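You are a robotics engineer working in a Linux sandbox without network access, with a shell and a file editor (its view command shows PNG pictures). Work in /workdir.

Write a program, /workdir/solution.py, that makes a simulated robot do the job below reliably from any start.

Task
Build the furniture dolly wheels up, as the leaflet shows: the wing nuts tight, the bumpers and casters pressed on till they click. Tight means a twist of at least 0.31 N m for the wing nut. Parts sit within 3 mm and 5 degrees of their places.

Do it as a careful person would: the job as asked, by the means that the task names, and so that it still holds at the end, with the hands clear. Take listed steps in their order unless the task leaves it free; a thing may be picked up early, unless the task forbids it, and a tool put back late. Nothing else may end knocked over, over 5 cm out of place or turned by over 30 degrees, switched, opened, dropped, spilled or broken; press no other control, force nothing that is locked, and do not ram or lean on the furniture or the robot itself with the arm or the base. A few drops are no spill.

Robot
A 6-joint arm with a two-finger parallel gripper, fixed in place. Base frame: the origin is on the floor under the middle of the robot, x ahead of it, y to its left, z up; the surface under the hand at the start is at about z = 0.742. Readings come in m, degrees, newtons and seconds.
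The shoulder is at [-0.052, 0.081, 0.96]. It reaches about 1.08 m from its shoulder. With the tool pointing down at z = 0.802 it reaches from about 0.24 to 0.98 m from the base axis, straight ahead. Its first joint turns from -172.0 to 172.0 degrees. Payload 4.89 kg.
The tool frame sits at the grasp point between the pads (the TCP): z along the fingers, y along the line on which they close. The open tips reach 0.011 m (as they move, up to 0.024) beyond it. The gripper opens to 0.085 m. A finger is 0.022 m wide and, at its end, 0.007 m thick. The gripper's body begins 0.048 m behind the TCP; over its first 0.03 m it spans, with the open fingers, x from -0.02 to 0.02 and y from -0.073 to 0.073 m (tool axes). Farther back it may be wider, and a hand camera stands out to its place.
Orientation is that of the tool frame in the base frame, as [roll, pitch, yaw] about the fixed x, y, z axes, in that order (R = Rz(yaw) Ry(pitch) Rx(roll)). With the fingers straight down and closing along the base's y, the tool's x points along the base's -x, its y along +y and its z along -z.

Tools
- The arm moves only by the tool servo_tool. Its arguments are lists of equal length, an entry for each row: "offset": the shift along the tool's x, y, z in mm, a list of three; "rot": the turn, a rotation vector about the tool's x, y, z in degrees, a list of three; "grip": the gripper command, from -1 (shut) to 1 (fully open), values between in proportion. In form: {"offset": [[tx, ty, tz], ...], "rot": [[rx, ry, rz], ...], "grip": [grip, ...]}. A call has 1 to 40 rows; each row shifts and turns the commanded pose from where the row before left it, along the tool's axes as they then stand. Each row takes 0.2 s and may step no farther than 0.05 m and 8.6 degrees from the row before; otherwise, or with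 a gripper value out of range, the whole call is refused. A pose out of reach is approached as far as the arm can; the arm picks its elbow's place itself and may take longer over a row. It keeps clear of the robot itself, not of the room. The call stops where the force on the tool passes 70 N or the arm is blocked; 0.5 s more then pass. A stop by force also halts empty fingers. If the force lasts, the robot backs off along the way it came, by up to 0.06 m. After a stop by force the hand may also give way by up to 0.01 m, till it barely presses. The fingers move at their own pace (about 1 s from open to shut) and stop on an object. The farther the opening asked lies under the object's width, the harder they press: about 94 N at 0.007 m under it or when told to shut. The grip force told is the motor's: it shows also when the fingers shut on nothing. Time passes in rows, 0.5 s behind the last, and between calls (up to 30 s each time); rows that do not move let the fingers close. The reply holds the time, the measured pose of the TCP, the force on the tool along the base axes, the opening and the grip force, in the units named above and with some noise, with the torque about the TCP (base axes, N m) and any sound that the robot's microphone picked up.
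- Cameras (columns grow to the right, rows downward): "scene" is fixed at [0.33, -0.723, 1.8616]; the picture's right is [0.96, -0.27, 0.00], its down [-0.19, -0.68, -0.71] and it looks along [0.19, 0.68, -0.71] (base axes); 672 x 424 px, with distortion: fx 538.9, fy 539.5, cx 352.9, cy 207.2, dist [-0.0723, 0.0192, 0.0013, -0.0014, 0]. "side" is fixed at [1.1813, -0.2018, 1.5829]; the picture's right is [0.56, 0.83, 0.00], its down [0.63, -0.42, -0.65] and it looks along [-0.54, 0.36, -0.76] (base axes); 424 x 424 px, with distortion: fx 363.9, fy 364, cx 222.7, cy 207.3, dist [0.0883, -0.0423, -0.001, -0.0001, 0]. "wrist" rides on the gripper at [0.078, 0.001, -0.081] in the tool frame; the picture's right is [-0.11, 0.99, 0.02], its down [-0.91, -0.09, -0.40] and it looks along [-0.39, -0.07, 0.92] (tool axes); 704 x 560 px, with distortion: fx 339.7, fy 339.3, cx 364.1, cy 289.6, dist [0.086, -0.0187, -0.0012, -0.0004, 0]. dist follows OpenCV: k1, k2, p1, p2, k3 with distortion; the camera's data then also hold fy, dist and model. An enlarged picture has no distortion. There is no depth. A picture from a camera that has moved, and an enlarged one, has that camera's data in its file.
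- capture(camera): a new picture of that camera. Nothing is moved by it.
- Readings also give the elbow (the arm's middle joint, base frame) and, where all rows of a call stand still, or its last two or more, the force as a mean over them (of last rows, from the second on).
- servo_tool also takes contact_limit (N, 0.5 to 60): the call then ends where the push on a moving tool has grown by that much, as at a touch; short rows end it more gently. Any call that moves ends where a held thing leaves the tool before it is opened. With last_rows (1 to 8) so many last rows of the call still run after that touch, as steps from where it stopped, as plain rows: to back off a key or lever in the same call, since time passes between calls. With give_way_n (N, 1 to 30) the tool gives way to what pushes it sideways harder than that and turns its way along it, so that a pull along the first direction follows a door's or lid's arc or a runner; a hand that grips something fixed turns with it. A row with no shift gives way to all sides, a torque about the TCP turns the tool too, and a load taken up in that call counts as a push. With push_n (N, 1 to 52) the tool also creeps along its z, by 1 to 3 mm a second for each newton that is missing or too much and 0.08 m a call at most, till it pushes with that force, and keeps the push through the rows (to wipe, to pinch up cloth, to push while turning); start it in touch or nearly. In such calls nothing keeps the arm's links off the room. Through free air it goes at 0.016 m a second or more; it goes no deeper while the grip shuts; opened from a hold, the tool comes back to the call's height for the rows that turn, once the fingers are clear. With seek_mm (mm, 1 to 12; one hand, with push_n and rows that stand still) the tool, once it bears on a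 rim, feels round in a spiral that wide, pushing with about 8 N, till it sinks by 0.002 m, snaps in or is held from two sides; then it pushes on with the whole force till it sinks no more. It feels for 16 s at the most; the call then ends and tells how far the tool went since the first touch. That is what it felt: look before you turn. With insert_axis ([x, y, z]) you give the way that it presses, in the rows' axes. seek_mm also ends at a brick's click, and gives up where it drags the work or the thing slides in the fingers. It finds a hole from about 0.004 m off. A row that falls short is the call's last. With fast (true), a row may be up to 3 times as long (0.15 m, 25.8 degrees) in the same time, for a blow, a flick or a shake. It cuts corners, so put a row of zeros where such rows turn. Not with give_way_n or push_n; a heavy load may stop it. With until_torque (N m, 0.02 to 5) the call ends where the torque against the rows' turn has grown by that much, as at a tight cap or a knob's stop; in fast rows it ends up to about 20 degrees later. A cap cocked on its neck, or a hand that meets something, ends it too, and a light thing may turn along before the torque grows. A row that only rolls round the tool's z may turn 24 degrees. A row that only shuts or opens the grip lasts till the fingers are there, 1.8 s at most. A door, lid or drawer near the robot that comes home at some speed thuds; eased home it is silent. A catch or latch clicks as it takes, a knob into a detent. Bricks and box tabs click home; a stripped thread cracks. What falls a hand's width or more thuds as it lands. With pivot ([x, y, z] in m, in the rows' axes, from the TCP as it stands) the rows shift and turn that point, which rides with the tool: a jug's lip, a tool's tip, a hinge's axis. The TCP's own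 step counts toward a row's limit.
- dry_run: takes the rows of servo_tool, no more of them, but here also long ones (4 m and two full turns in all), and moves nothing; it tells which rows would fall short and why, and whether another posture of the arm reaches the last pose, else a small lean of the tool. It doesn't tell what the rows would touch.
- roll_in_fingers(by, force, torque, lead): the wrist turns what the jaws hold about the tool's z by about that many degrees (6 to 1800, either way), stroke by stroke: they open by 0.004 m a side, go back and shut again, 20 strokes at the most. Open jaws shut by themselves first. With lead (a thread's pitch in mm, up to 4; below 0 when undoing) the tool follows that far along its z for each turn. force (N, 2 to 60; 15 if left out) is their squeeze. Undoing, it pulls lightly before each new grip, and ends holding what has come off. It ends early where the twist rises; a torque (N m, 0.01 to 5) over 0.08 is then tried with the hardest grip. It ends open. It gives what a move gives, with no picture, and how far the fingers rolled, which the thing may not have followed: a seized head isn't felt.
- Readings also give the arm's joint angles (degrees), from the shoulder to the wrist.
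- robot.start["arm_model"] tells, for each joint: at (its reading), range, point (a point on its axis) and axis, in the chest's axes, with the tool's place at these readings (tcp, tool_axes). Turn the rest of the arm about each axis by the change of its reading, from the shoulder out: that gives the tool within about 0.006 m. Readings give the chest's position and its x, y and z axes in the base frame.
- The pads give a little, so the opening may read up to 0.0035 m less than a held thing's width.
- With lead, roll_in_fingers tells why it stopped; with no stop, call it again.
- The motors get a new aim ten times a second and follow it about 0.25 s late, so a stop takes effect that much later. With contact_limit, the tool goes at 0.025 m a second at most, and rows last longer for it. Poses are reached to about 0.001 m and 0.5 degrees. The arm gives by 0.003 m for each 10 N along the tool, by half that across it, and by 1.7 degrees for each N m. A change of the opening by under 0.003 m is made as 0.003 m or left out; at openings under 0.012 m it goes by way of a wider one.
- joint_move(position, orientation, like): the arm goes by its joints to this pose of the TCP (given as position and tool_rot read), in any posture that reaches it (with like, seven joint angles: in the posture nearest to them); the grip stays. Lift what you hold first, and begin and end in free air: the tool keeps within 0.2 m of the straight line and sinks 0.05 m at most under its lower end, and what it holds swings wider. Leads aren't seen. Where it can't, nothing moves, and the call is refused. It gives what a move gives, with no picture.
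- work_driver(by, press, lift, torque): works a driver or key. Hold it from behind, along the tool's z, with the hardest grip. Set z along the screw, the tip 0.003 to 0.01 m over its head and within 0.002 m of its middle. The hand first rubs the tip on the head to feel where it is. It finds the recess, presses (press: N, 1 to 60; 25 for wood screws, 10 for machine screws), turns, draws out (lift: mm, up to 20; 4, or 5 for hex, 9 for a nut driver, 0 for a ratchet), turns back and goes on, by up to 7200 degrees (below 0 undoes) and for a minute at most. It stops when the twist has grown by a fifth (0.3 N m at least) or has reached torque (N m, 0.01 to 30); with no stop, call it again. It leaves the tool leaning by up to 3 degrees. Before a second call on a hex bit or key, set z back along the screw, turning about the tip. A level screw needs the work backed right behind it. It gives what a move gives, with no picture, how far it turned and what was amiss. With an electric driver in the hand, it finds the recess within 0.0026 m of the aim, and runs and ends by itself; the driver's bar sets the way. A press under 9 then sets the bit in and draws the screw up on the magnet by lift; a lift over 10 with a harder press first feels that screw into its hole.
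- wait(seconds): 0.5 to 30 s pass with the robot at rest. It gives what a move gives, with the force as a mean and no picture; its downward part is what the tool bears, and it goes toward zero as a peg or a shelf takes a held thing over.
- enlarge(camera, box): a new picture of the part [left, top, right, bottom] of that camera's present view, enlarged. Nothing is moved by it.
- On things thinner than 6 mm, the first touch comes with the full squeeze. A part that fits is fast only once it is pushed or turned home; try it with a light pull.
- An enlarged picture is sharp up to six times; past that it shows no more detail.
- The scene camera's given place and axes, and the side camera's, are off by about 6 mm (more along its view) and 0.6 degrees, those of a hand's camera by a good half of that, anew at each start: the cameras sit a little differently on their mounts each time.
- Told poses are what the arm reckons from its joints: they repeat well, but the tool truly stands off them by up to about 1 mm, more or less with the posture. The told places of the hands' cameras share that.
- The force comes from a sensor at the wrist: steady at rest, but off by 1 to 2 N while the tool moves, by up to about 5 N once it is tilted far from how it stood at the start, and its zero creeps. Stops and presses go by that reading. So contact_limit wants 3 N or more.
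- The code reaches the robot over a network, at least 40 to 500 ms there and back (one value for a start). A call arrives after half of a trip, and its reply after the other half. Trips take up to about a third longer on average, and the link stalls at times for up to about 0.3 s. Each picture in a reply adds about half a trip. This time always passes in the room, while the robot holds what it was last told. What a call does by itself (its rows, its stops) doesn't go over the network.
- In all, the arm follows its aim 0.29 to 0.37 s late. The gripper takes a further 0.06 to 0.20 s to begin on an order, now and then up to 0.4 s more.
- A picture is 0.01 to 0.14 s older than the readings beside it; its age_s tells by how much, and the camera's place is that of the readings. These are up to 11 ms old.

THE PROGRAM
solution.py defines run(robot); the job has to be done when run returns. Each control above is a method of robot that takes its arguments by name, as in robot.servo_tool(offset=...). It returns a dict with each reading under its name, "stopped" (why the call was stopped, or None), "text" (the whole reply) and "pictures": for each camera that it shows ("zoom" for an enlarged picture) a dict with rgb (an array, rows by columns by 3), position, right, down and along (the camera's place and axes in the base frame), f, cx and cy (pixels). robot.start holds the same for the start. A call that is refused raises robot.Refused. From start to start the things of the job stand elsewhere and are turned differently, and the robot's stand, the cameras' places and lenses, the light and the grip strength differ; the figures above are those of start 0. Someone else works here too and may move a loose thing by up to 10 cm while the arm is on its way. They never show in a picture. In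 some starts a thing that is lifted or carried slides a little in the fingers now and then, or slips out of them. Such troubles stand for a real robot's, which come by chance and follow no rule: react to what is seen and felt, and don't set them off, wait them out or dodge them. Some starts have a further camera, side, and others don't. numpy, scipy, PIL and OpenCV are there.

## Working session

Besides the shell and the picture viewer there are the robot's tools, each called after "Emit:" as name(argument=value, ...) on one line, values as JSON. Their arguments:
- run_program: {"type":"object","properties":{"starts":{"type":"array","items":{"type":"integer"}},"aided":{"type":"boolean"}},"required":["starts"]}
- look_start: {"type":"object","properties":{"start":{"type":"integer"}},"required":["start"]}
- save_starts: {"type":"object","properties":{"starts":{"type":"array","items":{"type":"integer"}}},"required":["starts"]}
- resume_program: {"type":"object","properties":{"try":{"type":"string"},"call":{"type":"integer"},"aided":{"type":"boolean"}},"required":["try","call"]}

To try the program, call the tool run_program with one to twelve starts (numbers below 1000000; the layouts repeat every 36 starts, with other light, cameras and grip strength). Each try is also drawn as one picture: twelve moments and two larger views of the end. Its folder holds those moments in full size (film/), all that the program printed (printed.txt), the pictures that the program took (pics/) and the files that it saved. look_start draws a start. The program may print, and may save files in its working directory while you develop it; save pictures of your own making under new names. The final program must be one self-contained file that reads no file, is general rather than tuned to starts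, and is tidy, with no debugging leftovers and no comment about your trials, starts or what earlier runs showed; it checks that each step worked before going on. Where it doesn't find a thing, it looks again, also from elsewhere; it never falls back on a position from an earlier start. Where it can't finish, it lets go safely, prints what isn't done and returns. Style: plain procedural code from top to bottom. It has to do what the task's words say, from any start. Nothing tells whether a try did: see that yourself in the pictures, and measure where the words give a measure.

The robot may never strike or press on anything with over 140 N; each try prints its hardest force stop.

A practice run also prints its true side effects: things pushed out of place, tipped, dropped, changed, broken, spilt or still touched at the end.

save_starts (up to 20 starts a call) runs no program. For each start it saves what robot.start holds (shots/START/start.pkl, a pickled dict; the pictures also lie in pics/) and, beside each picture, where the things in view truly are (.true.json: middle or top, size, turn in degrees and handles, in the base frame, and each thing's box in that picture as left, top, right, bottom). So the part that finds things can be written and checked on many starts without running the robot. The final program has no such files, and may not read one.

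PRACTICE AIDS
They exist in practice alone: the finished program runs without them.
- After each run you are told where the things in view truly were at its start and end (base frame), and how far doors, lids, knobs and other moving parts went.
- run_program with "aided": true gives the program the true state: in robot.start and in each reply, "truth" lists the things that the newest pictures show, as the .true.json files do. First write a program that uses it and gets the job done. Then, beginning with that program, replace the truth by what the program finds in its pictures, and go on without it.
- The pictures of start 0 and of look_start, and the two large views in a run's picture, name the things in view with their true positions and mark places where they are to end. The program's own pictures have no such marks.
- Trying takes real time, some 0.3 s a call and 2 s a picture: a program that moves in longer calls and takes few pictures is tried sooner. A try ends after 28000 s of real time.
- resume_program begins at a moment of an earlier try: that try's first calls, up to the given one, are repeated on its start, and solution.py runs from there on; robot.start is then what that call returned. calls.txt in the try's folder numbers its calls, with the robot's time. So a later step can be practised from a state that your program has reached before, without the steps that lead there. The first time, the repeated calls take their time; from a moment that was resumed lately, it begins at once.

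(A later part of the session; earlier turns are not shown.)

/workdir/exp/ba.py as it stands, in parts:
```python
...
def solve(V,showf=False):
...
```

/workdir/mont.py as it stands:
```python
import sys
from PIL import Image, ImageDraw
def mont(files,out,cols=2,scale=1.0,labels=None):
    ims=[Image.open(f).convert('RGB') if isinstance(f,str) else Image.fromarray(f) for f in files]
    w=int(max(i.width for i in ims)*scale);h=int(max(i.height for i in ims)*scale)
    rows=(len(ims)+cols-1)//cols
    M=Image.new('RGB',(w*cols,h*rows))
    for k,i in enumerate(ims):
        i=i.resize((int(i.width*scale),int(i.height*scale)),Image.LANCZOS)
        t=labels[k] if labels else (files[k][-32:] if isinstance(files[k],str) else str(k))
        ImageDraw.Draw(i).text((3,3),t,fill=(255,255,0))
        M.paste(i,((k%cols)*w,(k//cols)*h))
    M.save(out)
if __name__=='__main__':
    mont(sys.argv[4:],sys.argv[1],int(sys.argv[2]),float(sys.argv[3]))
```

```bash
mkdir -p /workdir/src && cd /workdir/src && cat > a_head.py <<'E'
"""Builds the furniture dolly wheels up: bumpers, battens, washers, wing nuts, casters.

Lengths are in mm, angles in degrees, poses are 4 x 4 matrices in the base frame.
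Everything is located by fitting edge models of the parts to pictures of the hand camera.
"""
import itertools

import cv2
import numpy as np
from numpy.linalg import inv, norm
from scipy.spatial.transform import Rotation

UP = np.array([0.0, 0.0, 1.0])
arm = {}      # the robot and its latest readings
world = {}    # what has been found on the table
shapes = {}   # edge models at the size of this kit


# ---------------------------------------------------------------- geometry

def shift(x, y, z):
    T = np.eye(4)
    T[:3, 3] = x, y, z
    return T


def turn(vector):
    T = np.eye(4)
    T[:3, :3] = cv2.Rodrigues(np.radians(np.array(vector, float)))[0]
    return T


def rx(angle):
    return turn([angle, 0, 0])


def ry(angle):
    return turn([0, angle, 0])


def rz(angle):
    return turn([0, 0, angle])


def at(T):
    return T[:3, 3]


def apply(T, points):
    return np.asarray(points, float) @ T[:3, :3].T + T[:3, 3]


def placed(T, position):
    """T with its origin at position."""
    return shift(*(position - at(T))) @ T


def raised(T, height):
    return shift(0, 0, height) @ T


def turned(T, vector, pivot):
    """T turned by a rotation vector about a point."""
    return shift(*pivot) @ turn(vector) @ shift(*-np.asarray(pivot)) @ T


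def rotvec(T):
    return Rotation.from_matrix(T[:3, :3]).as_rotvec(degrees=True)


def unit(v):
    return v / (norm(v, axis=-1, keepdims=True) + 1e-12)


def bearing(v):
    return np.degrees(np.arctan2(v[1], v[0]))


def wrap(angle, period=360):
    return (angle + period / 2) % period - period / 2


def between(a, b):
    return np.degrees(np.arccos(np.clip(unit(a) @ unit(b), -1, 1)))


def apart(a, b):
    """Level distance of two points."""
    return norm((np.asarray(a)[..., :2] - np.asarray(b)[..., :2]), axis=-1)

E
cat > b_models.py <<'E'

# ---------------------------------------------------------------- edge models
# A convex solid is a stack of closed outlines. A shape holds points along the edges of its
# solids and of its holes, each with the normals of the two faces that meet there.

def lathe(profile, T=np.eye(4), sides=40):
    a = np.arange(sides) * 2 * np.pi / sides
    unit_ring = np.c_[np.cos(a), np.sin(a)] / np.cos(np.pi / sides)
    return apply(T, [np.c_[r * unit_ring, np.full(sides, z)] for r, z in profile])


def prism(outline, low, high, T=np.eye(4)):
    return apply(T, [[(x, y, z) for x, y in outline] for z in (low, high)])


def block(x0, x1, y0, y1, z0, z1):
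    return prism([(x0, y0), (x1, y0), (x1, y1), (x0, y1)], z0, z1)


def hole(radius, T):
    """A circle on the face that looks along the z of T."""
    return lathe([(radius, 0)], T)[0], T[:3, 2]


def make_shape(solids, holes=(), scale=1.0, spacing=2.5):
    """solids: (stack of outlines, weight of each outline's edge); holes count fully."""
    edges, planes = [], []
    for stack, weights in solids:
        stack = stack * scale
        weights = np.broadcast_to(weights, len(stack))
        ahead = np.roll(stack, -1, axis=1)
        middle = stack.mean(axis=(0, 1))
        walls = unit(np.cross(ahead[:-1] - stack[:-1], stack[1:] - stack[:-1]))
        cap = np.broadcast_to(unit(np.cross(stack[0], ahead[0]).sum(0)), (1,) + stack.shape[1:])
        normals = np.concatenate([cap, walls, cap])
        corners = np.concatenate([stack[:1], stack])
        normals = normals * np.sign(((corners - middle) * normals).sum(2, keepdims=True))
        faces = np.concatenate([normals, (corners * normals).sum(2, keepdims=True)], axis=2)
        planes.append(np.vstack([faces[0, :1], faces[-1, :1], faces[1:-1].reshape(-1, 4)]))
        for i, k in np.ndindex(stack.shape[:2]):
            edges.append((stack[i, k], ahead[i, k], normals[i, k], normals[i + 1, k], weights[i], False))
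            if i:
                edges.append((stack[i - 1, k], stack[i, k], normals[i, k - 1], normals[i, k],
                              (weights[i - 1] + weights[i]) / 2, False))
    for ring, normal in holes:
        edges += [(a * scale, b * scale, normal, normal, 1.0, True) for a, b in zip(ring, np.roll(ring, -1, 0))]
    rows = []
    for a, b, left, right, weight, drawn in edges:
        count = max(1, round(norm(b - a) / spacing))
        rest = np.r_[unit(b - a), left, right, weight, drawn or left @ right < 0.9]
        rows += [np.concatenate([a + (b - a) * (k + 0.5) / count, rest]) for k in range(count)]
    rows = np.array(rows)
    points = rows[:, :3]
    middle = (points.min(0) + points.max(0)) / 2
    return dict(points=points, along=rows[:, 3:6], left=rows[:, 6:9], right=rows[:, 9:12], weight=rows[:, 12],
                crease=rows[:, 13] > 0, planes=planes, middle=middle, radius=norm(points - middle, axis=1).max(),
                cloud=points[np.unique(np.round(points / 5), axis=0, return_index=True)[1]])


def hidden(planes, points, eye):
    """Which of the points are covered, seen from eye, by convex solids given as their planes."""
    covered = np.zeros(len(points), bool)
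    for faces in planes:
        start = points @ faces[:, :3].T - faces[:, 3] + 0.2
        slope = faces[:, :3] @ eye - faces[:, 3] + 0.2 - start
        cut = -start / np.where(abs(slope) < 1e-9, 1e-9, slope)
        covered |= np.where(slope < 0, cut, 0).max(1, initial=0) < np.where(slope >= 0, cut, 1).min(1, initial=1)
    return covered


def tip_depth(gap):
    """How far the fingertips reach beyond the TCP at this opening."""
    return np.sqrt(57 ** 2 - (gap / 2 - 6) ** 2) - 33


def finger_boxes(gap):
    """The fingers as boxes (x0, x1, y0, y1, z0, z1) in the tool frame."""
    tip, y = tip_depth(gap), gap / 2
    one = [(-11.5, 11.5, y, y + 7.5, tip - 38, tip), (-9, 9, y + 2, y + 16, tip - 38, tip - 9),
           (-15, 15, y, y + 21, tip - 62, tip - 37), (-20, 20, y + 2, y + 36, tip - 90, tip - 48)]
    return one + [(x0, x1, -y1, -y0, z0, z1) for x0, x1, y0, y1, z0, z1 in one]


def finger_planes(gap):
    axes = np.array([[-1, 0, 0], [1, 0, 0], [0, -1, 0], [0, 1, 0], [0, 0, -1], [0, 0, 1]])
    return [np.c_[axes, np.array(box) * axes.sum(1) + 1.5] for box in finger_boxes(gap)]

E
cat > c_vision.py <<'E'

# ---------------------------------------------------------------- fitting shapes to pictures
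# A view is an enlarged (so undistorted) picture with the camera's told pose, the tool's pose
# and the things that ride in front of the lens.

def eye_of(view):
    return view["told"] @ arm["eye_fix"]


def pixels(view, points):
    q = apply(inv(eye_of(view)), points)
    return view["f"] * q[..., :2] / np.maximum(q[..., 2:], 1.0) + view["centre"]


def smoothed(view, sigma):
    """The picture with its shadows lifted, blurred by about sigma pixels."""
    level = max(0, round(2 * np.log2(max(sigma, 1e-3) / 0.9)))
    if level not in view["blurs"]:
        lifted = 16 * np.sqrt(view["rgb"].astype(np.float32) + 6)
        view["blurs"][level] = cv2.GaussianBlur(lifted, (0, 0), 0.9 * 2 ** (level / 2))
    return view["blurs"][level]


def in_sight(view, points):
    """Which of the points lie in the picture and behind neither the fingers nor what they hold."""
    uv = pixels(view, points)
    clear = (uv > 4).all(1) & (uv < np.array(view["rgb"].shape[1::-1]) - 5).all(1)
    for planes, T in view["screens"]:
        clear[clear] = ~hidden(planes, apply(inv(T), points[clear]), apply(inv(T), at(eye_of(view))))
    return clear


def outline(shape, T, eye):
    """Places, directions and weights of the edge points that show from eye."""
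    local = apply(inv(T), eye)
    rays = local - shape["points"]
    left, right = (rays * shape["left"]).sum(1) > 0, (rays * shape["right"]).sum(1) > 0
    shown = np.flatnonzero(((left ^ right) | (shape["crease"] & left)) & (shape["weight"] > 0))
    shown = shown[~hidden(shape["planes"], shape["points"][shown], local)]
    return apply(T, shape["points"][shown]), shape["along"][shown] @ T[:3, :3].T, shape["weight"][shown]


def find_edges(shape, T, view, reach):
    """For each visible edge point: place, direction across, way to the picture's edge, weight, clearness."""
    eye = at(eye_of(view))
    points, along, weight = outline(shape, T, eye)
    keep = in_sight(view, points) & (norm(np.cross(unit(points - eye), along), axis=1) > 0.25)
    points, along, weight = points[keep], along[keep], weight[keep]
    if not len(points):
        return points, along, weight, weight, weight
    across = unit(np.cross(points - eye, along))
    pixel = np.median((points - eye) @ eye_of(view)[:3, 2]) / view["f"]
    reach = max(reach, 3 * pixel)
    step = max(reach / 12, 0.7 * pixel)
    ways = np.arange(-round(reach / step) - 2, round(reach / step) + 3) * step
    picture = smoothed(view, 0.9 * step / pixel)
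    profile = 0
    for side in (-2 * step, 0, 2 * step):
        uv = pixels(view, (points + side * along)[:, None] + ways[:, None] * across[:, None])
        profile = profile + cv2.remap(picture, uv.astype(np.float32), None, cv2.INTER_LINEAR,
                                      borderMode=cv2.BORDER_REPLICATE) / 3
    slope = norm(profile[:, 2:] - profile[:, :-2], axis=2)
    floor = 2.5 * np.percentile(slope, 20) + 1.5
    before, here, after = slope[:, :-2], slope[:, 1:-1], slope[:, 2:]
    clearness = np.clip((here - min(floor, 8)) / 8, 0, 1) * (here >= before) * (here > after)
    best = (clearness * here ** 0.3 * np.exp(-1.5 * (ways[2:-2] / reach) ** 2)).argmax(1)
    pick = np.arange(len(points)), best
    bend = np.minimum(before[pick] - 2 * here[pick] + after[pick], -1e-6)
    way = ways[2:-2][best] + step * np.clip((before[pick] - after[pick]) / (2 * bend), -0.5, 0.5)
    return points, across, way, weight, clearness[pick]


def agreement(shape, T, views):
    """The share of the shape's visible edges that the pictures bear out."""
    found = total = 0
    for view in views:
        pixel = norm(at(T) - at(eye_of(view))) / view["f"]
        tolerance = max(0.3 + min(shape["radius"], 100) / 150, 0.9 * pixel)
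        _, _, way, weight, clearness = find_edges(shape, T, view, 2 * tolerance)
        found += (weight * np.minimum(2 * clearness, 1) * (abs(way) < tolerance)).sum()
        total += weight.sum()
    return found / max(total, 12)


def robust_step(A, ways, weights, softness, slack, so_far):
    """Least squares that discounts outliers; slack says how far each unknown may stray."""
    step = np.zeros(A.shape[1])
    for _ in range(4):
        w = 4 * weights / (1 + ((ways - A @ step) / softness) ** 2) ** 2 / max(softness, 0.3) ** 2 * 0.09
        step = np.linalg.solve(A.T @ (w[:, None] * A) + np.diag(slack ** -2.0),
                               A.T @ (w * ways) - so_far / slack ** 2)
    return step


def fit(shape, T, views, slack, reach=2.0, axes=np.eye(4)):
    """Draws the pose T to the pictures' edges. slack: leeway of the three shifts and turns along axes."""
    slack, so_far, R = np.maximum(np.array(slack, float), 1e-3), np.zeros(6), axes[:3, :3]
    for span in np.geomspace(reach, min(reach, 0.5 + shape["radius"] / 200), 5):
        found = [find_edges(shape, T, view, span) for view in views]
        points, across, ways, weight, clearness = (np.concatenate(column) for column in zip(*found))
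        pivot = apply(T, shape["middle"])
        A = np.c_[across @ R, np.radians(np.cross(points - pivot, across)) @ R]
        step = robust_step(A, ways, weight * clearness, 0.5 * span, slack, so_far)
        so_far += step
        T = shift(*R @ step[:3]) @ turned(T, R @ step[3:], pivot)
    return T, agreement(shape, T, views)


def from_above(view, middle, half, cell):
    """The picture laid on the level square round middle: colours, where it is seen, and each cell's place."""
    ticks = np.arange(-round(half / cell), round(half / cell) + 1) * cell
    places = np.dstack(np.meshgrid(ticks, ticks) + (np.zeros((len(ticks),) * 2),)) + middle
    pixel = norm(middle - at(eye_of(view))) / view["f"]
    flat = cv2.remap(smoothed(view, 0.5 * cell / pixel), pixels(view, places).astype(np.float32), None,
                     cv2.INTER_LINEAR, borderMode=cv2.BORDER_REPLICATE)
    coarse = cv2.resize(places, (len(ticks) // 6 + 1,) * 2)
    seen = in_sight(view, coarse.reshape(-1, 3)).reshape(coarse.shape[:2])
    return flat, cv2.resize(seen.astype(np.float32), flat.shape[:2]) > 0.99, places


def edge_maps(flat, seen):
    """For eight directions, how surely an edge crosses that direction at each cell (0 to 1)."""
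    gx, gy = cv2.Sobel(flat, cv2.CV_32F, 1, 0) / 4, cv2.Sobel(flat, cv2.CV_32F, 0, 1) / 4
    xx, yy, xy = (gx * gx).sum(2), (gy * gy).sum(2), (gx * gy).sum(2)
    power = xx + yy
    floor = 6 * np.percentile(power[seen], 30) + 30 if seen.any() else 1.0
    strength = power / (0.5 * power + 0.5 * cv2.dilate(power, np.ones((3, 3))) + floor) * seen
    cos2, sin2 = (xx - yy) / (power + 1e-6), 2 * xy / (power + 1e-6)
    maps = [strength * np.maximum(cos2 * np.cos(a) + sin2 * np.sin(a), 0) ** 2 for a in np.arange(8) * np.pi / 4]
    return [cv2.GaussianBlur(m.astype(np.float32), (0, 0), 0.6) for m in maps]


def match(maps, offsets, along, weight, margin):
    """Slides edge points (offsets in cells) over the maps; the result is smaller by margin all round."""
    size = len(maps[0]) - 2 * margin
    corners = np.clip(np.round(offsets).astype(int) + margin, 0, 2 * margin)
    directions = np.round(np.arctan2(along[:, 0], -along[:, 1]) / np.pi * 8).astype(int) % 8
    total = np.zeros((size, size), np.float32)
    for (x, y), direction, w in zip(corners, directions, weight):
        cv2.scaleAdd(maps[direction][y:y + size, x:x + size], float(w), total, total)
    return total / max(weight.sum(), 1e-6)


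def search(shape, guesses, view, within, keep=3):
    """Tries each guessed pose at all level shifts up to within; gives the best few poses."""
    eye = at(eye_of(view))
    cell = float(np.clip(shape["radius"] / 45, 0.4, 1.5))
    middle = np.mean([apply(T, shape["middle"]) for T in guesses], axis=0)
    slant = norm(eye - middle) / (eye[2] - middle[2])
    margin = round((shape["radius"] * min(slant, 2) + 10) / cell)
    flat, seen, _ = from_above(view, middle, (margin + round(within / cell)) * cell, cell)
    maps = edge_maps(flat, seen)
    results = []
    for T in guesses:
        points, along, weight = outline(shape, T, eye)
        some = slice(None, None, len(points) // 130 + 1)
        ends = [eye + (p - eye) * ((middle[2] - eye[2]) / (p[:, 2:] - eye[2]))
                for p in (points[some], points[some] + 0.5 * along[some])]
        scores = match(maps, (ends[0] - middle)[:, :2] / cell, ends[1] - ends[0], weight[some], margin)
        _, top, _, where = cv2.minMaxLoc(scores)
        results.append((top, shift(*(np.array(where) - len(scores) // 2) * cell, 0) @ T))
    results.sort(key=lambda result: -result[0])
    return [T for _, T in results[:keep]]

E
cd /workdir && cat > exp/vt.py <<'E'
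import sys,pickle,time
sys.path.insert(0,'/workdir')
from mont import mont
for f in ('a_head','b_models','c_vision'): exec(open(f'/workdir/src/{f}.py').read())
np.set_printoptions(precision=2,suppress=True,linewidth=160)
D=pickle.load(open('/workdir/runs/006_start0/data.pkl','rb'))
arm['eye_fix']=shift(0.69,-0.57,-2.82)@turn([0.205,-0.094,-0.186])
def mk(d):
    z=d['pic']; E=np.eye(4); E[:3,:3]=Rotation.from_matrix(np.array([z['right'],z['down'],z['along']]).T).as_matrix(); E[:3,3]=z['position']*1000
    T=np.eye(4); T[:3,:3]=d['R']; T[:3,3]=d['p']*1000
    return dict(rgb=z['rgb'],f=z['f'],centre=np.array([z['cx'],z['cy']])-0.5,told=E,tool=T,blurs={},screens=[(finger_planes(d['gap']*1000),T)])
V=[mk(d) for d in D]
def draw(view,items):
    im=view['rgb'].copy()
    for shape,T in items:
        p,a,w=outline(shape,T,at(eye_of(view))); k=in_sight(view,p)
        for u,v in pixels(view,p[k]): cv2.circle(im,(round(u*16),round(v*16)),18,(0,255,255),-1,cv2.LINE_AA,4)
    return im
E
cat > exp/dims.py <<'E'
exec(open('/workdir/exp/vt.py').read())
s=1.0367
def deck(p):
    X,Y,r,h,px,py,ph,bx,by,bh,pr,br=p
    out=[((X-r)*sx+r*np.cos(np.radians(a0+a)),(Y-r)*sy+r*np.sin(np.radians(a0+a))) for sx,sy,a0 in ((1,1,0),(-1,1,90),(-1,-1,180),(1,-1,270)) for a in range(0,91,15)]
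    S=[(prism(out,0,h),(0.1,0.5))]
    for sx,sy in itertools.product((1,-1),repeat=2):
        S.append((lathe([(4,h),(4,ph-2.5),(pr,ph)],shift(px*sx,py*sy,0),16),(0,0.3,1)))
        S.append((lathe([(4,h),(4,bh-1.5),(br,bh)],shift(bx*sx,by*sy,0),16),(0,0.3,1)))
    return make_shape(S,[],s,6)
def bumper(p):
    R,r,hr,h,c=p
    return make_shape([(lathe([(r,0),(R,c),(R,h-c),(r,h)]),(.2,.3,.7,1))],[hole(hr,shift(0,0,h))],s)
def washer(p):
    R,hr,h=p
    return make_shape([(lathe([(R,0),(R,h)]),(.3,1))],[hole(hr,shift(0,0,h))],s)
def nut(p):
    R,r,hr,h,t=p[:5]; w=np.reshape(p[5:],(-1,2))
    return make_shape([(lathe([(R,0),(r,h)]),(.3,1))]+[(prism(w,-t,t,rz(a)@rx(90)),.6) for a in (0,180)],[hole(hr,shift(0,0,h))],s,1.5)
def batten(p):
    L,W,h,hx,hr,sx,sh,r0,r1,r2=p
    return make_shape([(block(-L,L,-W,W,0,h),(.3,1))]+[(lathe([(r0,h),(r1,sh)],shift(k*sx,0,0)),(.3,1)) for k in (1,-1)],[hole(hr,shift(k*hx,0,h)) for k in (1,-1)]+[hole(r2,shift(k*sx,0,sh)) for k in (1,-1)],s,4)
def caster(p):
    sr,sl,tr,tl,d0,d1,dh0,dh1,wx,wz,R,r,w0,w1,hub,y0,y1=p[:17]; o=np.reshape(p[17:],(-1,2))
    A=shift(wx,0,wz)
    return make_shape([(lathe([(tr,-sl),(sr,-sl+tl),(sr,0)],sides=20),(1,.5,.5)),(lathe([(d0,0),(d1,dh0),(d1,dh1)]),.5),(lathe([(r,-w1),(R,-w0),(R,w0),(r,w1)],A@rx(90)),1),(prism(o,y0,y1,rx(90)),(.4,1)),(prism(o,-y0,-y1,rx(90)),(.4,1))],[hole(hub,A@rx(a)@shift(0,0,w1)) for a in (90,-90)],s)
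def dimfit(name,fn,p,sets,sl=0.7,fixed=()):
    p=np.array(p,float); p0=p.copy(); Ts=[]
    sh=fn(p)
    for T,ids,slack in sets:
        T=search(sh,[T],V[ids[0]],8)[0]
        T,sc=fit(sh,T,[V[i] for i in ids],slack,3); Ts.append(T)
    for span in (1.5,1.2,1,0.8,0.6,0.6):
        sh=fn(p); dP=[]
        for k in range(len(p)):
            q=p.copy(); q[k]+=1e-5; dP.append((fn(q)['points']-sh['points'])/1e-5)
        dP=np.array(dP)
        from scipy.spatial import cKDTree
        tree=cKDTree(sh['points']); A=[];b=[];W=[]
        for j,(T,(_,ids,_)) in enumerate(zip(Ts,sets)):
            for i in ids:
                P,m,way,w,c=find_edges(sh,T,V[i],span)
                idx=tree.query(apply(inv(T),P))[1]
                J=np.zeros((len(P),len(p)+6*len(sets))); J[:,:len(p)]=(dP[:,idx]*(m@T[:3,:3])).sum(2).T
                J[:,len(p)+6*j:len(p)+6*j+6]=np.c_[m,np.radians(np.cross(P-at(T),m))]
                A.append(J);b.append(way);W.append(w*c)
        slk=np.r_[[1e-3 if k in fixed else sl for k in range(len(p))],np.maximum(np.concatenate([x[2] for x in sets]),1e-3)]
        st=robust_step(np.vstack(A),np.concatenate(b),np.concatenate(W),span/2,slk,np.r_[p-p0,np.zeros(6*len(sets))])
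        p+=st[:len(p)]
        for j in range(len(sets)):
            x=st[len(p)+6*j:][:6]; Ts[j]=shift(*x[:3])@turned(Ts[j],x[3:],at(Ts[j]))
    print(name,p); sh=fn(p); ims=[]
    for T,(_,ids,_) in zip(Ts,sets):
        print('   ',at(T),Rotation.from_matrix(T[:3,:3]).as_euler('xyz',degrees=True),[round(agreement(sh,T,[V[i]]),2) for i in ids])
        for i in ids:
            Ti,_=fit(sh,T,[V[i]],(3,3,0,0,0,0),0.8); print('      ',i,at(Ti)-at(T),end='')
        print()
        ims+=[draw(V[i],[(sh,T)]) for i in ids]
    return ims
F=(5,5,3,3,3,5)
a=dimfit('deck',deck,[190,125,15,15,176,111,29,48,61,53,2.7,3],[(shift(560.5,297.3,742)@rz(-55.6),list(range(0,18,2))+[46,47,48,49],(5,5,3,.3,.3,3))])
b=dimfit('bumper',bumper,[22,20,4.3,16,3],[(shift(243,635,742),[34,35,36,37],(5,5,3,0,0,0))],fixed=[3])
c=dimfit('washer',washer,[15,4.5,2],[(shift(695,-26,763),[26,27,28,29],F)])
d=dimfit('nut',nut,[9.5,8,4.25,12,1.8, 7,2,17,7,21,16,19,22,13.3,21.3,7,11.5],[(shift(701,-192,742)@rz(83),[30,31,32,33],(5,5,3,0,0,5))])
e=dimfit('batten',batten,[150,20,24,48,4.7,128,26,12.8,12,7.2],[(shift(403,501,742)@rz(30),list(range(38,46)),(5,5,3,.3,.3,3))],fixed=[6])
L=np.eye(4); ex=np.array([.79,-.61,.03]); ez=np.array([-.61,-.79,-.07]); L[:3,:3]=Rotation.from_matrix(np.c_[ex,np.cross(ez,ex),ez]).as_matrix(); L[:3,3]=np.array([414.68,138.5,770.76])-L[:3,:3]@np.array([12,13.5*np.sign(L[2,1]),40.5])*s
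f=dimfit('caster',caster,[5,21,3,3,13,16,3,10,12,40.5,27.5,24,6,9,16.5,10.5,13, 6.4,48.7,-13.4,20.3,-13.4,9.6,14.7,9.6,23,40.2,18.3,48.7],[(L,[18,19,20,21],F),(shift(583,-20,766.5)@rz(-50)@shift(-3.5,0,0),[22,23,24,25],F)])
mont([a[0],a[10],d[1],e[5],f[0],f[2],f[3],f[6],b[1]],'/workdir/v/a.png',3,0.9)
E
time python3 exp/dims.py
```

```text
deck [189.25 124.37  16.    14.89 175.5  110.7   29.38  47.75  61.71  52.55   2.28   2.73]
    [560.61 297.06 744.36] [ -0.17  -0.02 -55.96] [np.float64(0.88), np.float64(0.9), np.float64(0.91), np.float64(0.93), np.float64(0.89), np.float64(0.89), np.float64(0.78), np.float64(0.84), np.float64(0.83), np.float64(0.94), np.float64(0.96), np.float64(0.97), np.float64(0.96)]
       0 [ 0.06  0.08 -0.  ]       2 [-0.21 -0.13  0.  ]       4 [0.01 0.09 0.  ]       6 [-0.03 -0.13 -0.  ]       8 [ 0.05 -0.22  0.  ]       10 [-0.03  0.04  0.  ]       12 [-0.09  0.04 -0.  ]       14 [0.23 0.32 0.  ]       16 [ 0.04 -0.31  0.  ]       46 [ 0.2   0.43 -0.  ]       47 [-0.11  0.02 -0.  ]       48 [0.43 0.29 0.  ]       49 [ 0.26  0.   -0.  ]
bumper [21.87 19.91  4.28 16.    3.02]
    [242.21 634.93 741.5 ] [0. 0. 0.] [np.float64(1.0), np.float64(0.99), np.float64(1.0), np.float64(1.0)]
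       34 [0.01 0.13 0.  ]       35 [ 0.   -0.32 -0.  ]       36 [ 0.06 -0.01 -0.  ]       37 [-0.11  0.    0.  ]
washer [14.94  4.5   2.05]
    [694.47 -26.12 762.15] [-0.11 -0.24 -1.5 ] [np.float64(1.0), np.float64(0.99), np.float64(1.0), np.float64(0.99)]
       26 [-0.01  0.18  0.  ]       27 [-0.22 -0.04 -0.  ]       28 [-0.02 -0.16  0.  ]       29 [ 0.15  0.   -0.  ]
nut [ 9.45  8.    4.26 11.94  1.77  6.95  2.1  16.87  7.04 20.88 16.08 18.75 21.91 13.03 21.22  6.99 11.5 ]
    [ 700.87 -191.85  741.57] [-0.    0.   83.79] [np.float64(0.97), np.float64(0.97), np.float64(0.87), np.float64(0.8)]
       30 [ 0.07 -0.04  0.  ]       31 [-0.    0.17 -0.  ]       32 [-0.07 -0.5   0.  ]       33 [-0.34 -0.23 -0.  ]
batten [149.66  19.97  23.85  47.86   4.59 127.86  26.    12.8   11.97   7.22]
    [402.88 500.32 741.45] [-0.02  0.08 29.5 ] [np.float64(0.99), np.float64(0.95), np.float64(0.98), np.float64(0.96), np.float64(0.98), np.float64(0.99), np.float64(0.99), np.float64(1.0)]
       38 [-0.04  0.16 -0.  ]       39 [ 0.21 -0.4  -0.  ]       40 [-0.   -0.17 -0.  ]       41 [ 0.28  0.4  -0.  ]       42 [-0.22  0.28 -0.  ]       43 [-0.13 -0.12 -0.  ]       44 [-0.05  0.07 -0.  ]       45 [ 0.04 -0.12 -0.  ]
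caster [  4.93  20.69   3.12   2.7   12.03  15.75   3.02  10.98  11.18  39.58  26.95  23.49   6.01   9.39  15.89  10.92  13.62   6.34  48.43 -13.45  20.44 -13.64
   9.66  14.96   9.32  22.71  39.82  18.12  48.47]
    [431.16 179.36 758.94] [ 94.37  -1.43 -37.86] [np.float64(0.53), np.float64(0.48), np.float64(0.6), np.float64(0.45)]
       18 [0.04 0.18 0.  ]       19 [-0.14 -0.11 -0.  ]       20 [ 0.13 -0.3   0.  ]       21 [ 0.03  0.16 -0.  ]
    [580.68 -17.72 765.37] [ -0.38  -1.4  -50.4 ] [np.float64(0.83), np.float64(0.48), np.float64(0.58), np.float64(0.52)]
       22 [-0.09  0.17  0.  ]       23 [-0.17 -0.04 -0.  ]       24 [ 0.06 -0.29 -0.  ]       25 [-0.09 -0.08 -0.  ]
real	0m11.053s
user	0m11.955s
sys	0m0.488s
```

View /workdir/v/a.png

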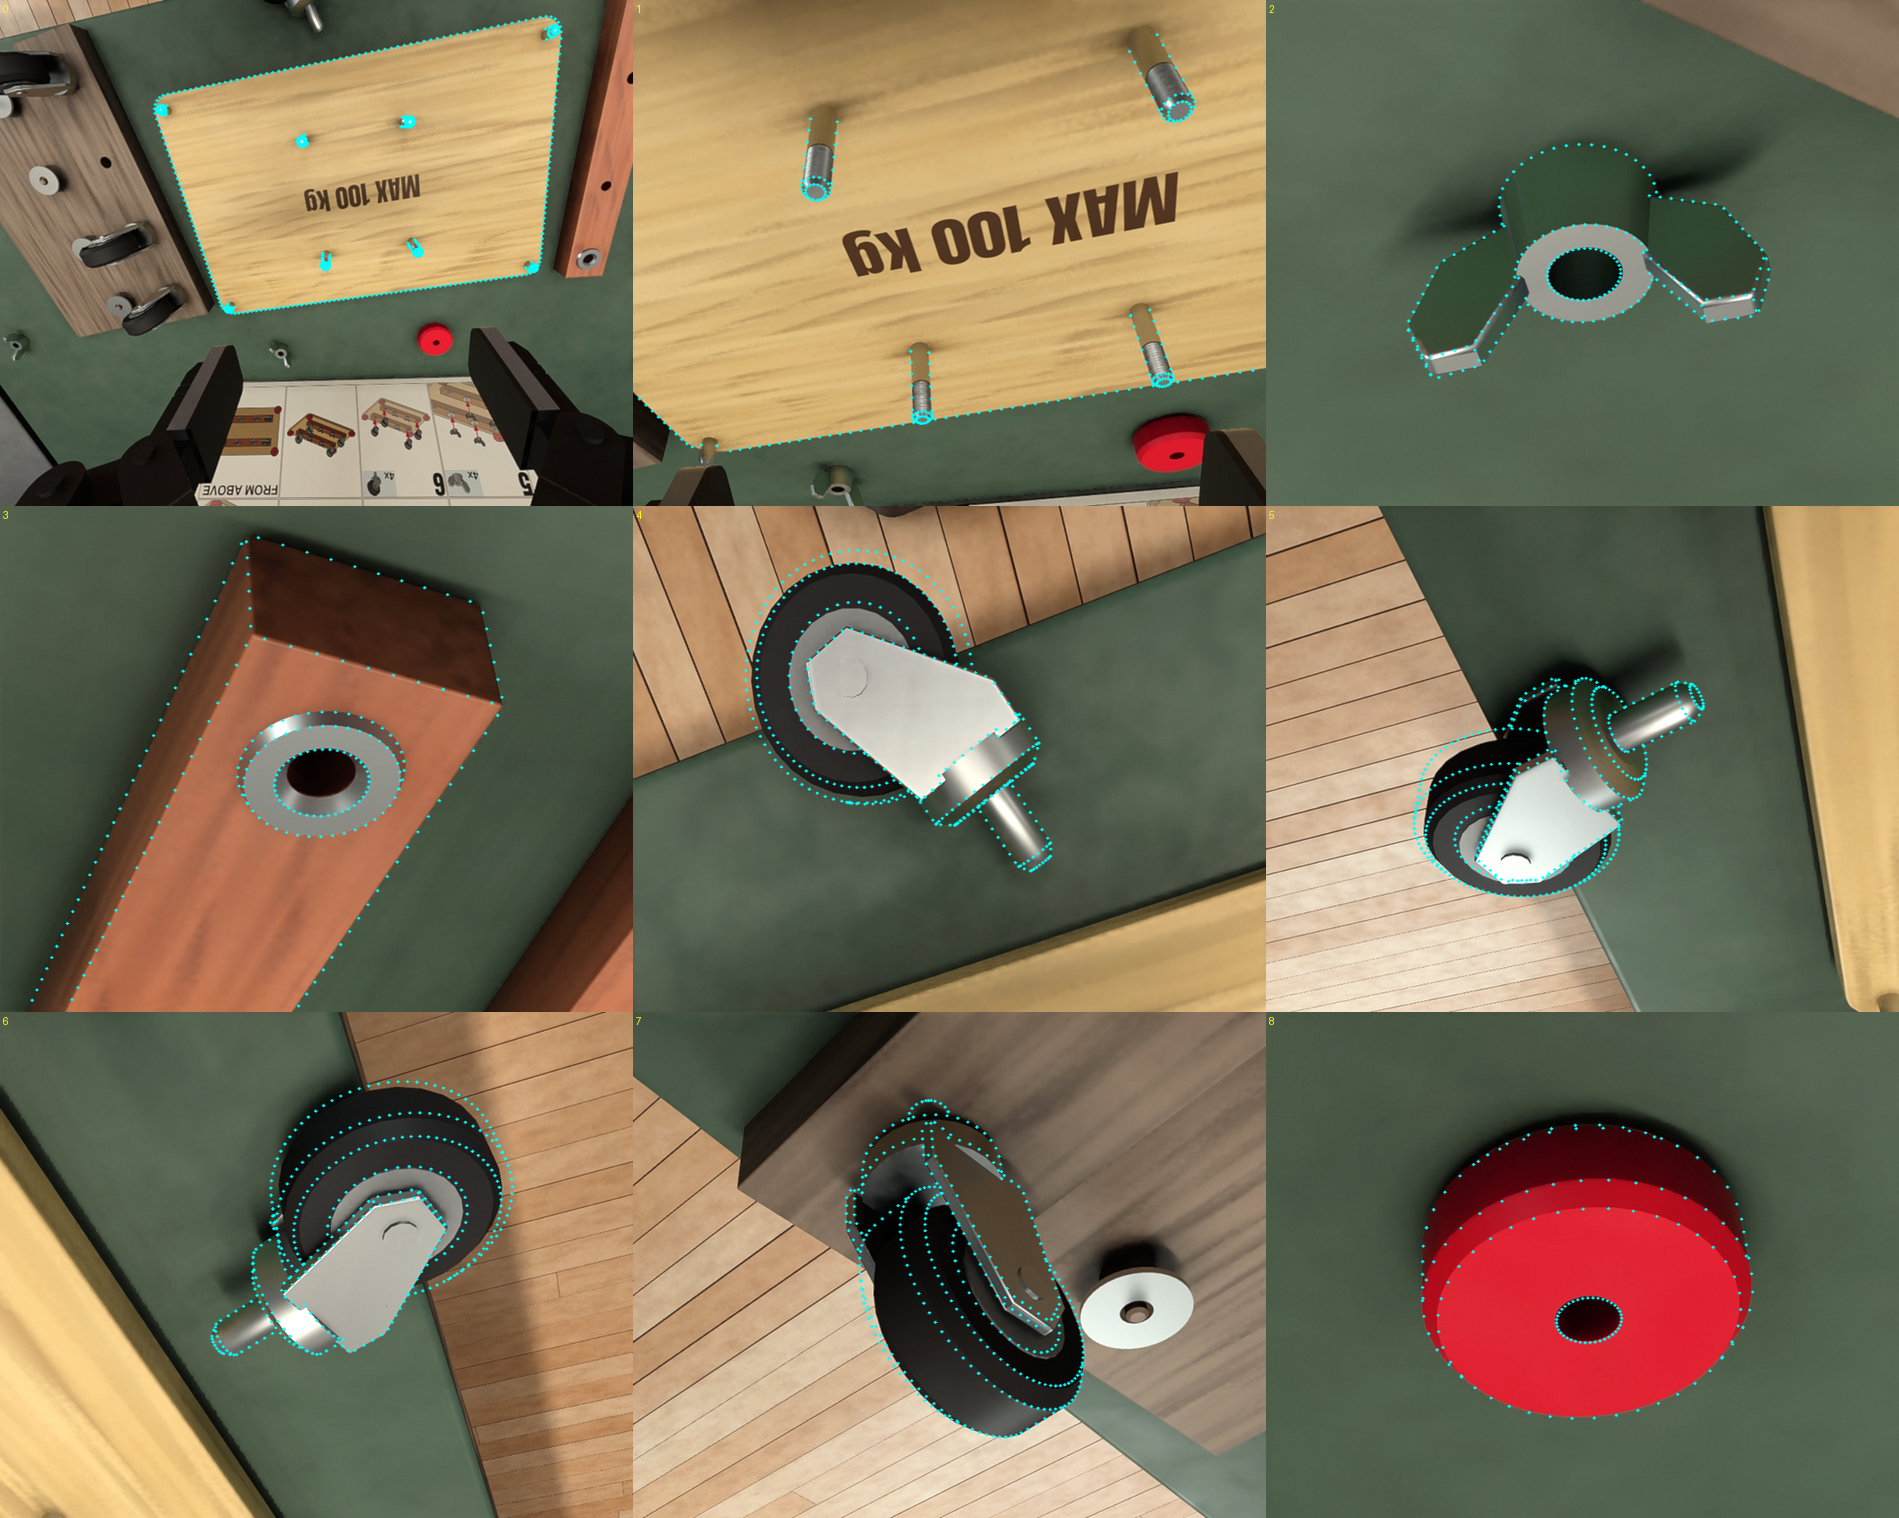

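```bash
cd /workdir && sed -i 's/^s=1.0367/s=1.0335/; s/\[190,125,15,15,176,111,29,48,61,53,2.7,3\]/[190,125,16,18,176,111,32,48,62,55.4,2.3,2.7]/; s/\[5,21,3,3,13,16,3,10,12,40.5,27.5,24,6,9,16.5,10.5,13,/[4.8,21,2.6,3.3,12,16,3,11,12,40,25,22,6,10,15,11,13.5,/; s/^mont(.*/mont([f[0],f[1],f[2],f[3],f[5],f[6]],"\/workdir\/v\/a.png",3,0.8)/; s/round(agreement(sh,T,\[V\[i\]\]),2)/round(float(agreement(sh,T,[V[i]])),2)/' exp/dims.py && python3 exp/dims.py | grep -v '^       '
```

```text
deck [189.82 124.76  16.82  17.69 175.99 111.01  32.27  47.9   61.91  55.43   2.27   2.74]
    [560.61 297.05 741.54] [ -0.17  -0.02 -55.96] [0.89, 0.91, 0.91, 0.93, 0.89, 0.89, 0.77, 0.83, 0.83, 0.94, 0.96, 0.97, 0.96]
bumper [21.94 19.97  4.3  16.    3.02]
    [242.21 634.94 741.55] [0. 0. 0.] [1.0, 0.99, 1.0, 1.0]
washer [14.99  4.51  2.05]
    [694.47 -26.12 762.15] [-0.11 -0.25 -1.43] [1.0, 0.99, 1.0, 0.99]
nut [ 9.48  8.03  4.27 11.94  1.77  6.96  2.08 16.9   7.01 20.94 16.1  18.79 21.93 13.07 21.24  7.01 11.5 ]
    [ 700.87 -191.85  741.61] [-0.    0.   83.81] [0.97, 0.97, 0.89, 0.8]
batten [150.12  20.02  23.83  48.01   4.6  128.25  26.    12.84  12.01   7.24]
    [402.88 500.31 741.54] [-0.04  0.08 29.5 ] [0.99, 0.95, 0.98, 0.96, 0.98, 0.99, 0.99, 1.0]
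caster [  4.92  20.76   3.09   3.23  11.76  15.95   3.12  11.23  11.99  40.03  24.85  21.89   5.91   9.69  14.98  10.97  13.76   6.35  48.72 -13.77  20.2  -13.76
   9.54  14.92   9.42  22.92  40.16  17.95  48.62]
    [431.22 179.27 758.96] [ 94.3   -1.56 -37.73] [0.92, 0.95, 0.88, 0.89]
    [580.68 -17.85 766.31] [ -0.11  -0.05 -50.32] [0.86, 0.87, 0.87, 0.83]
```

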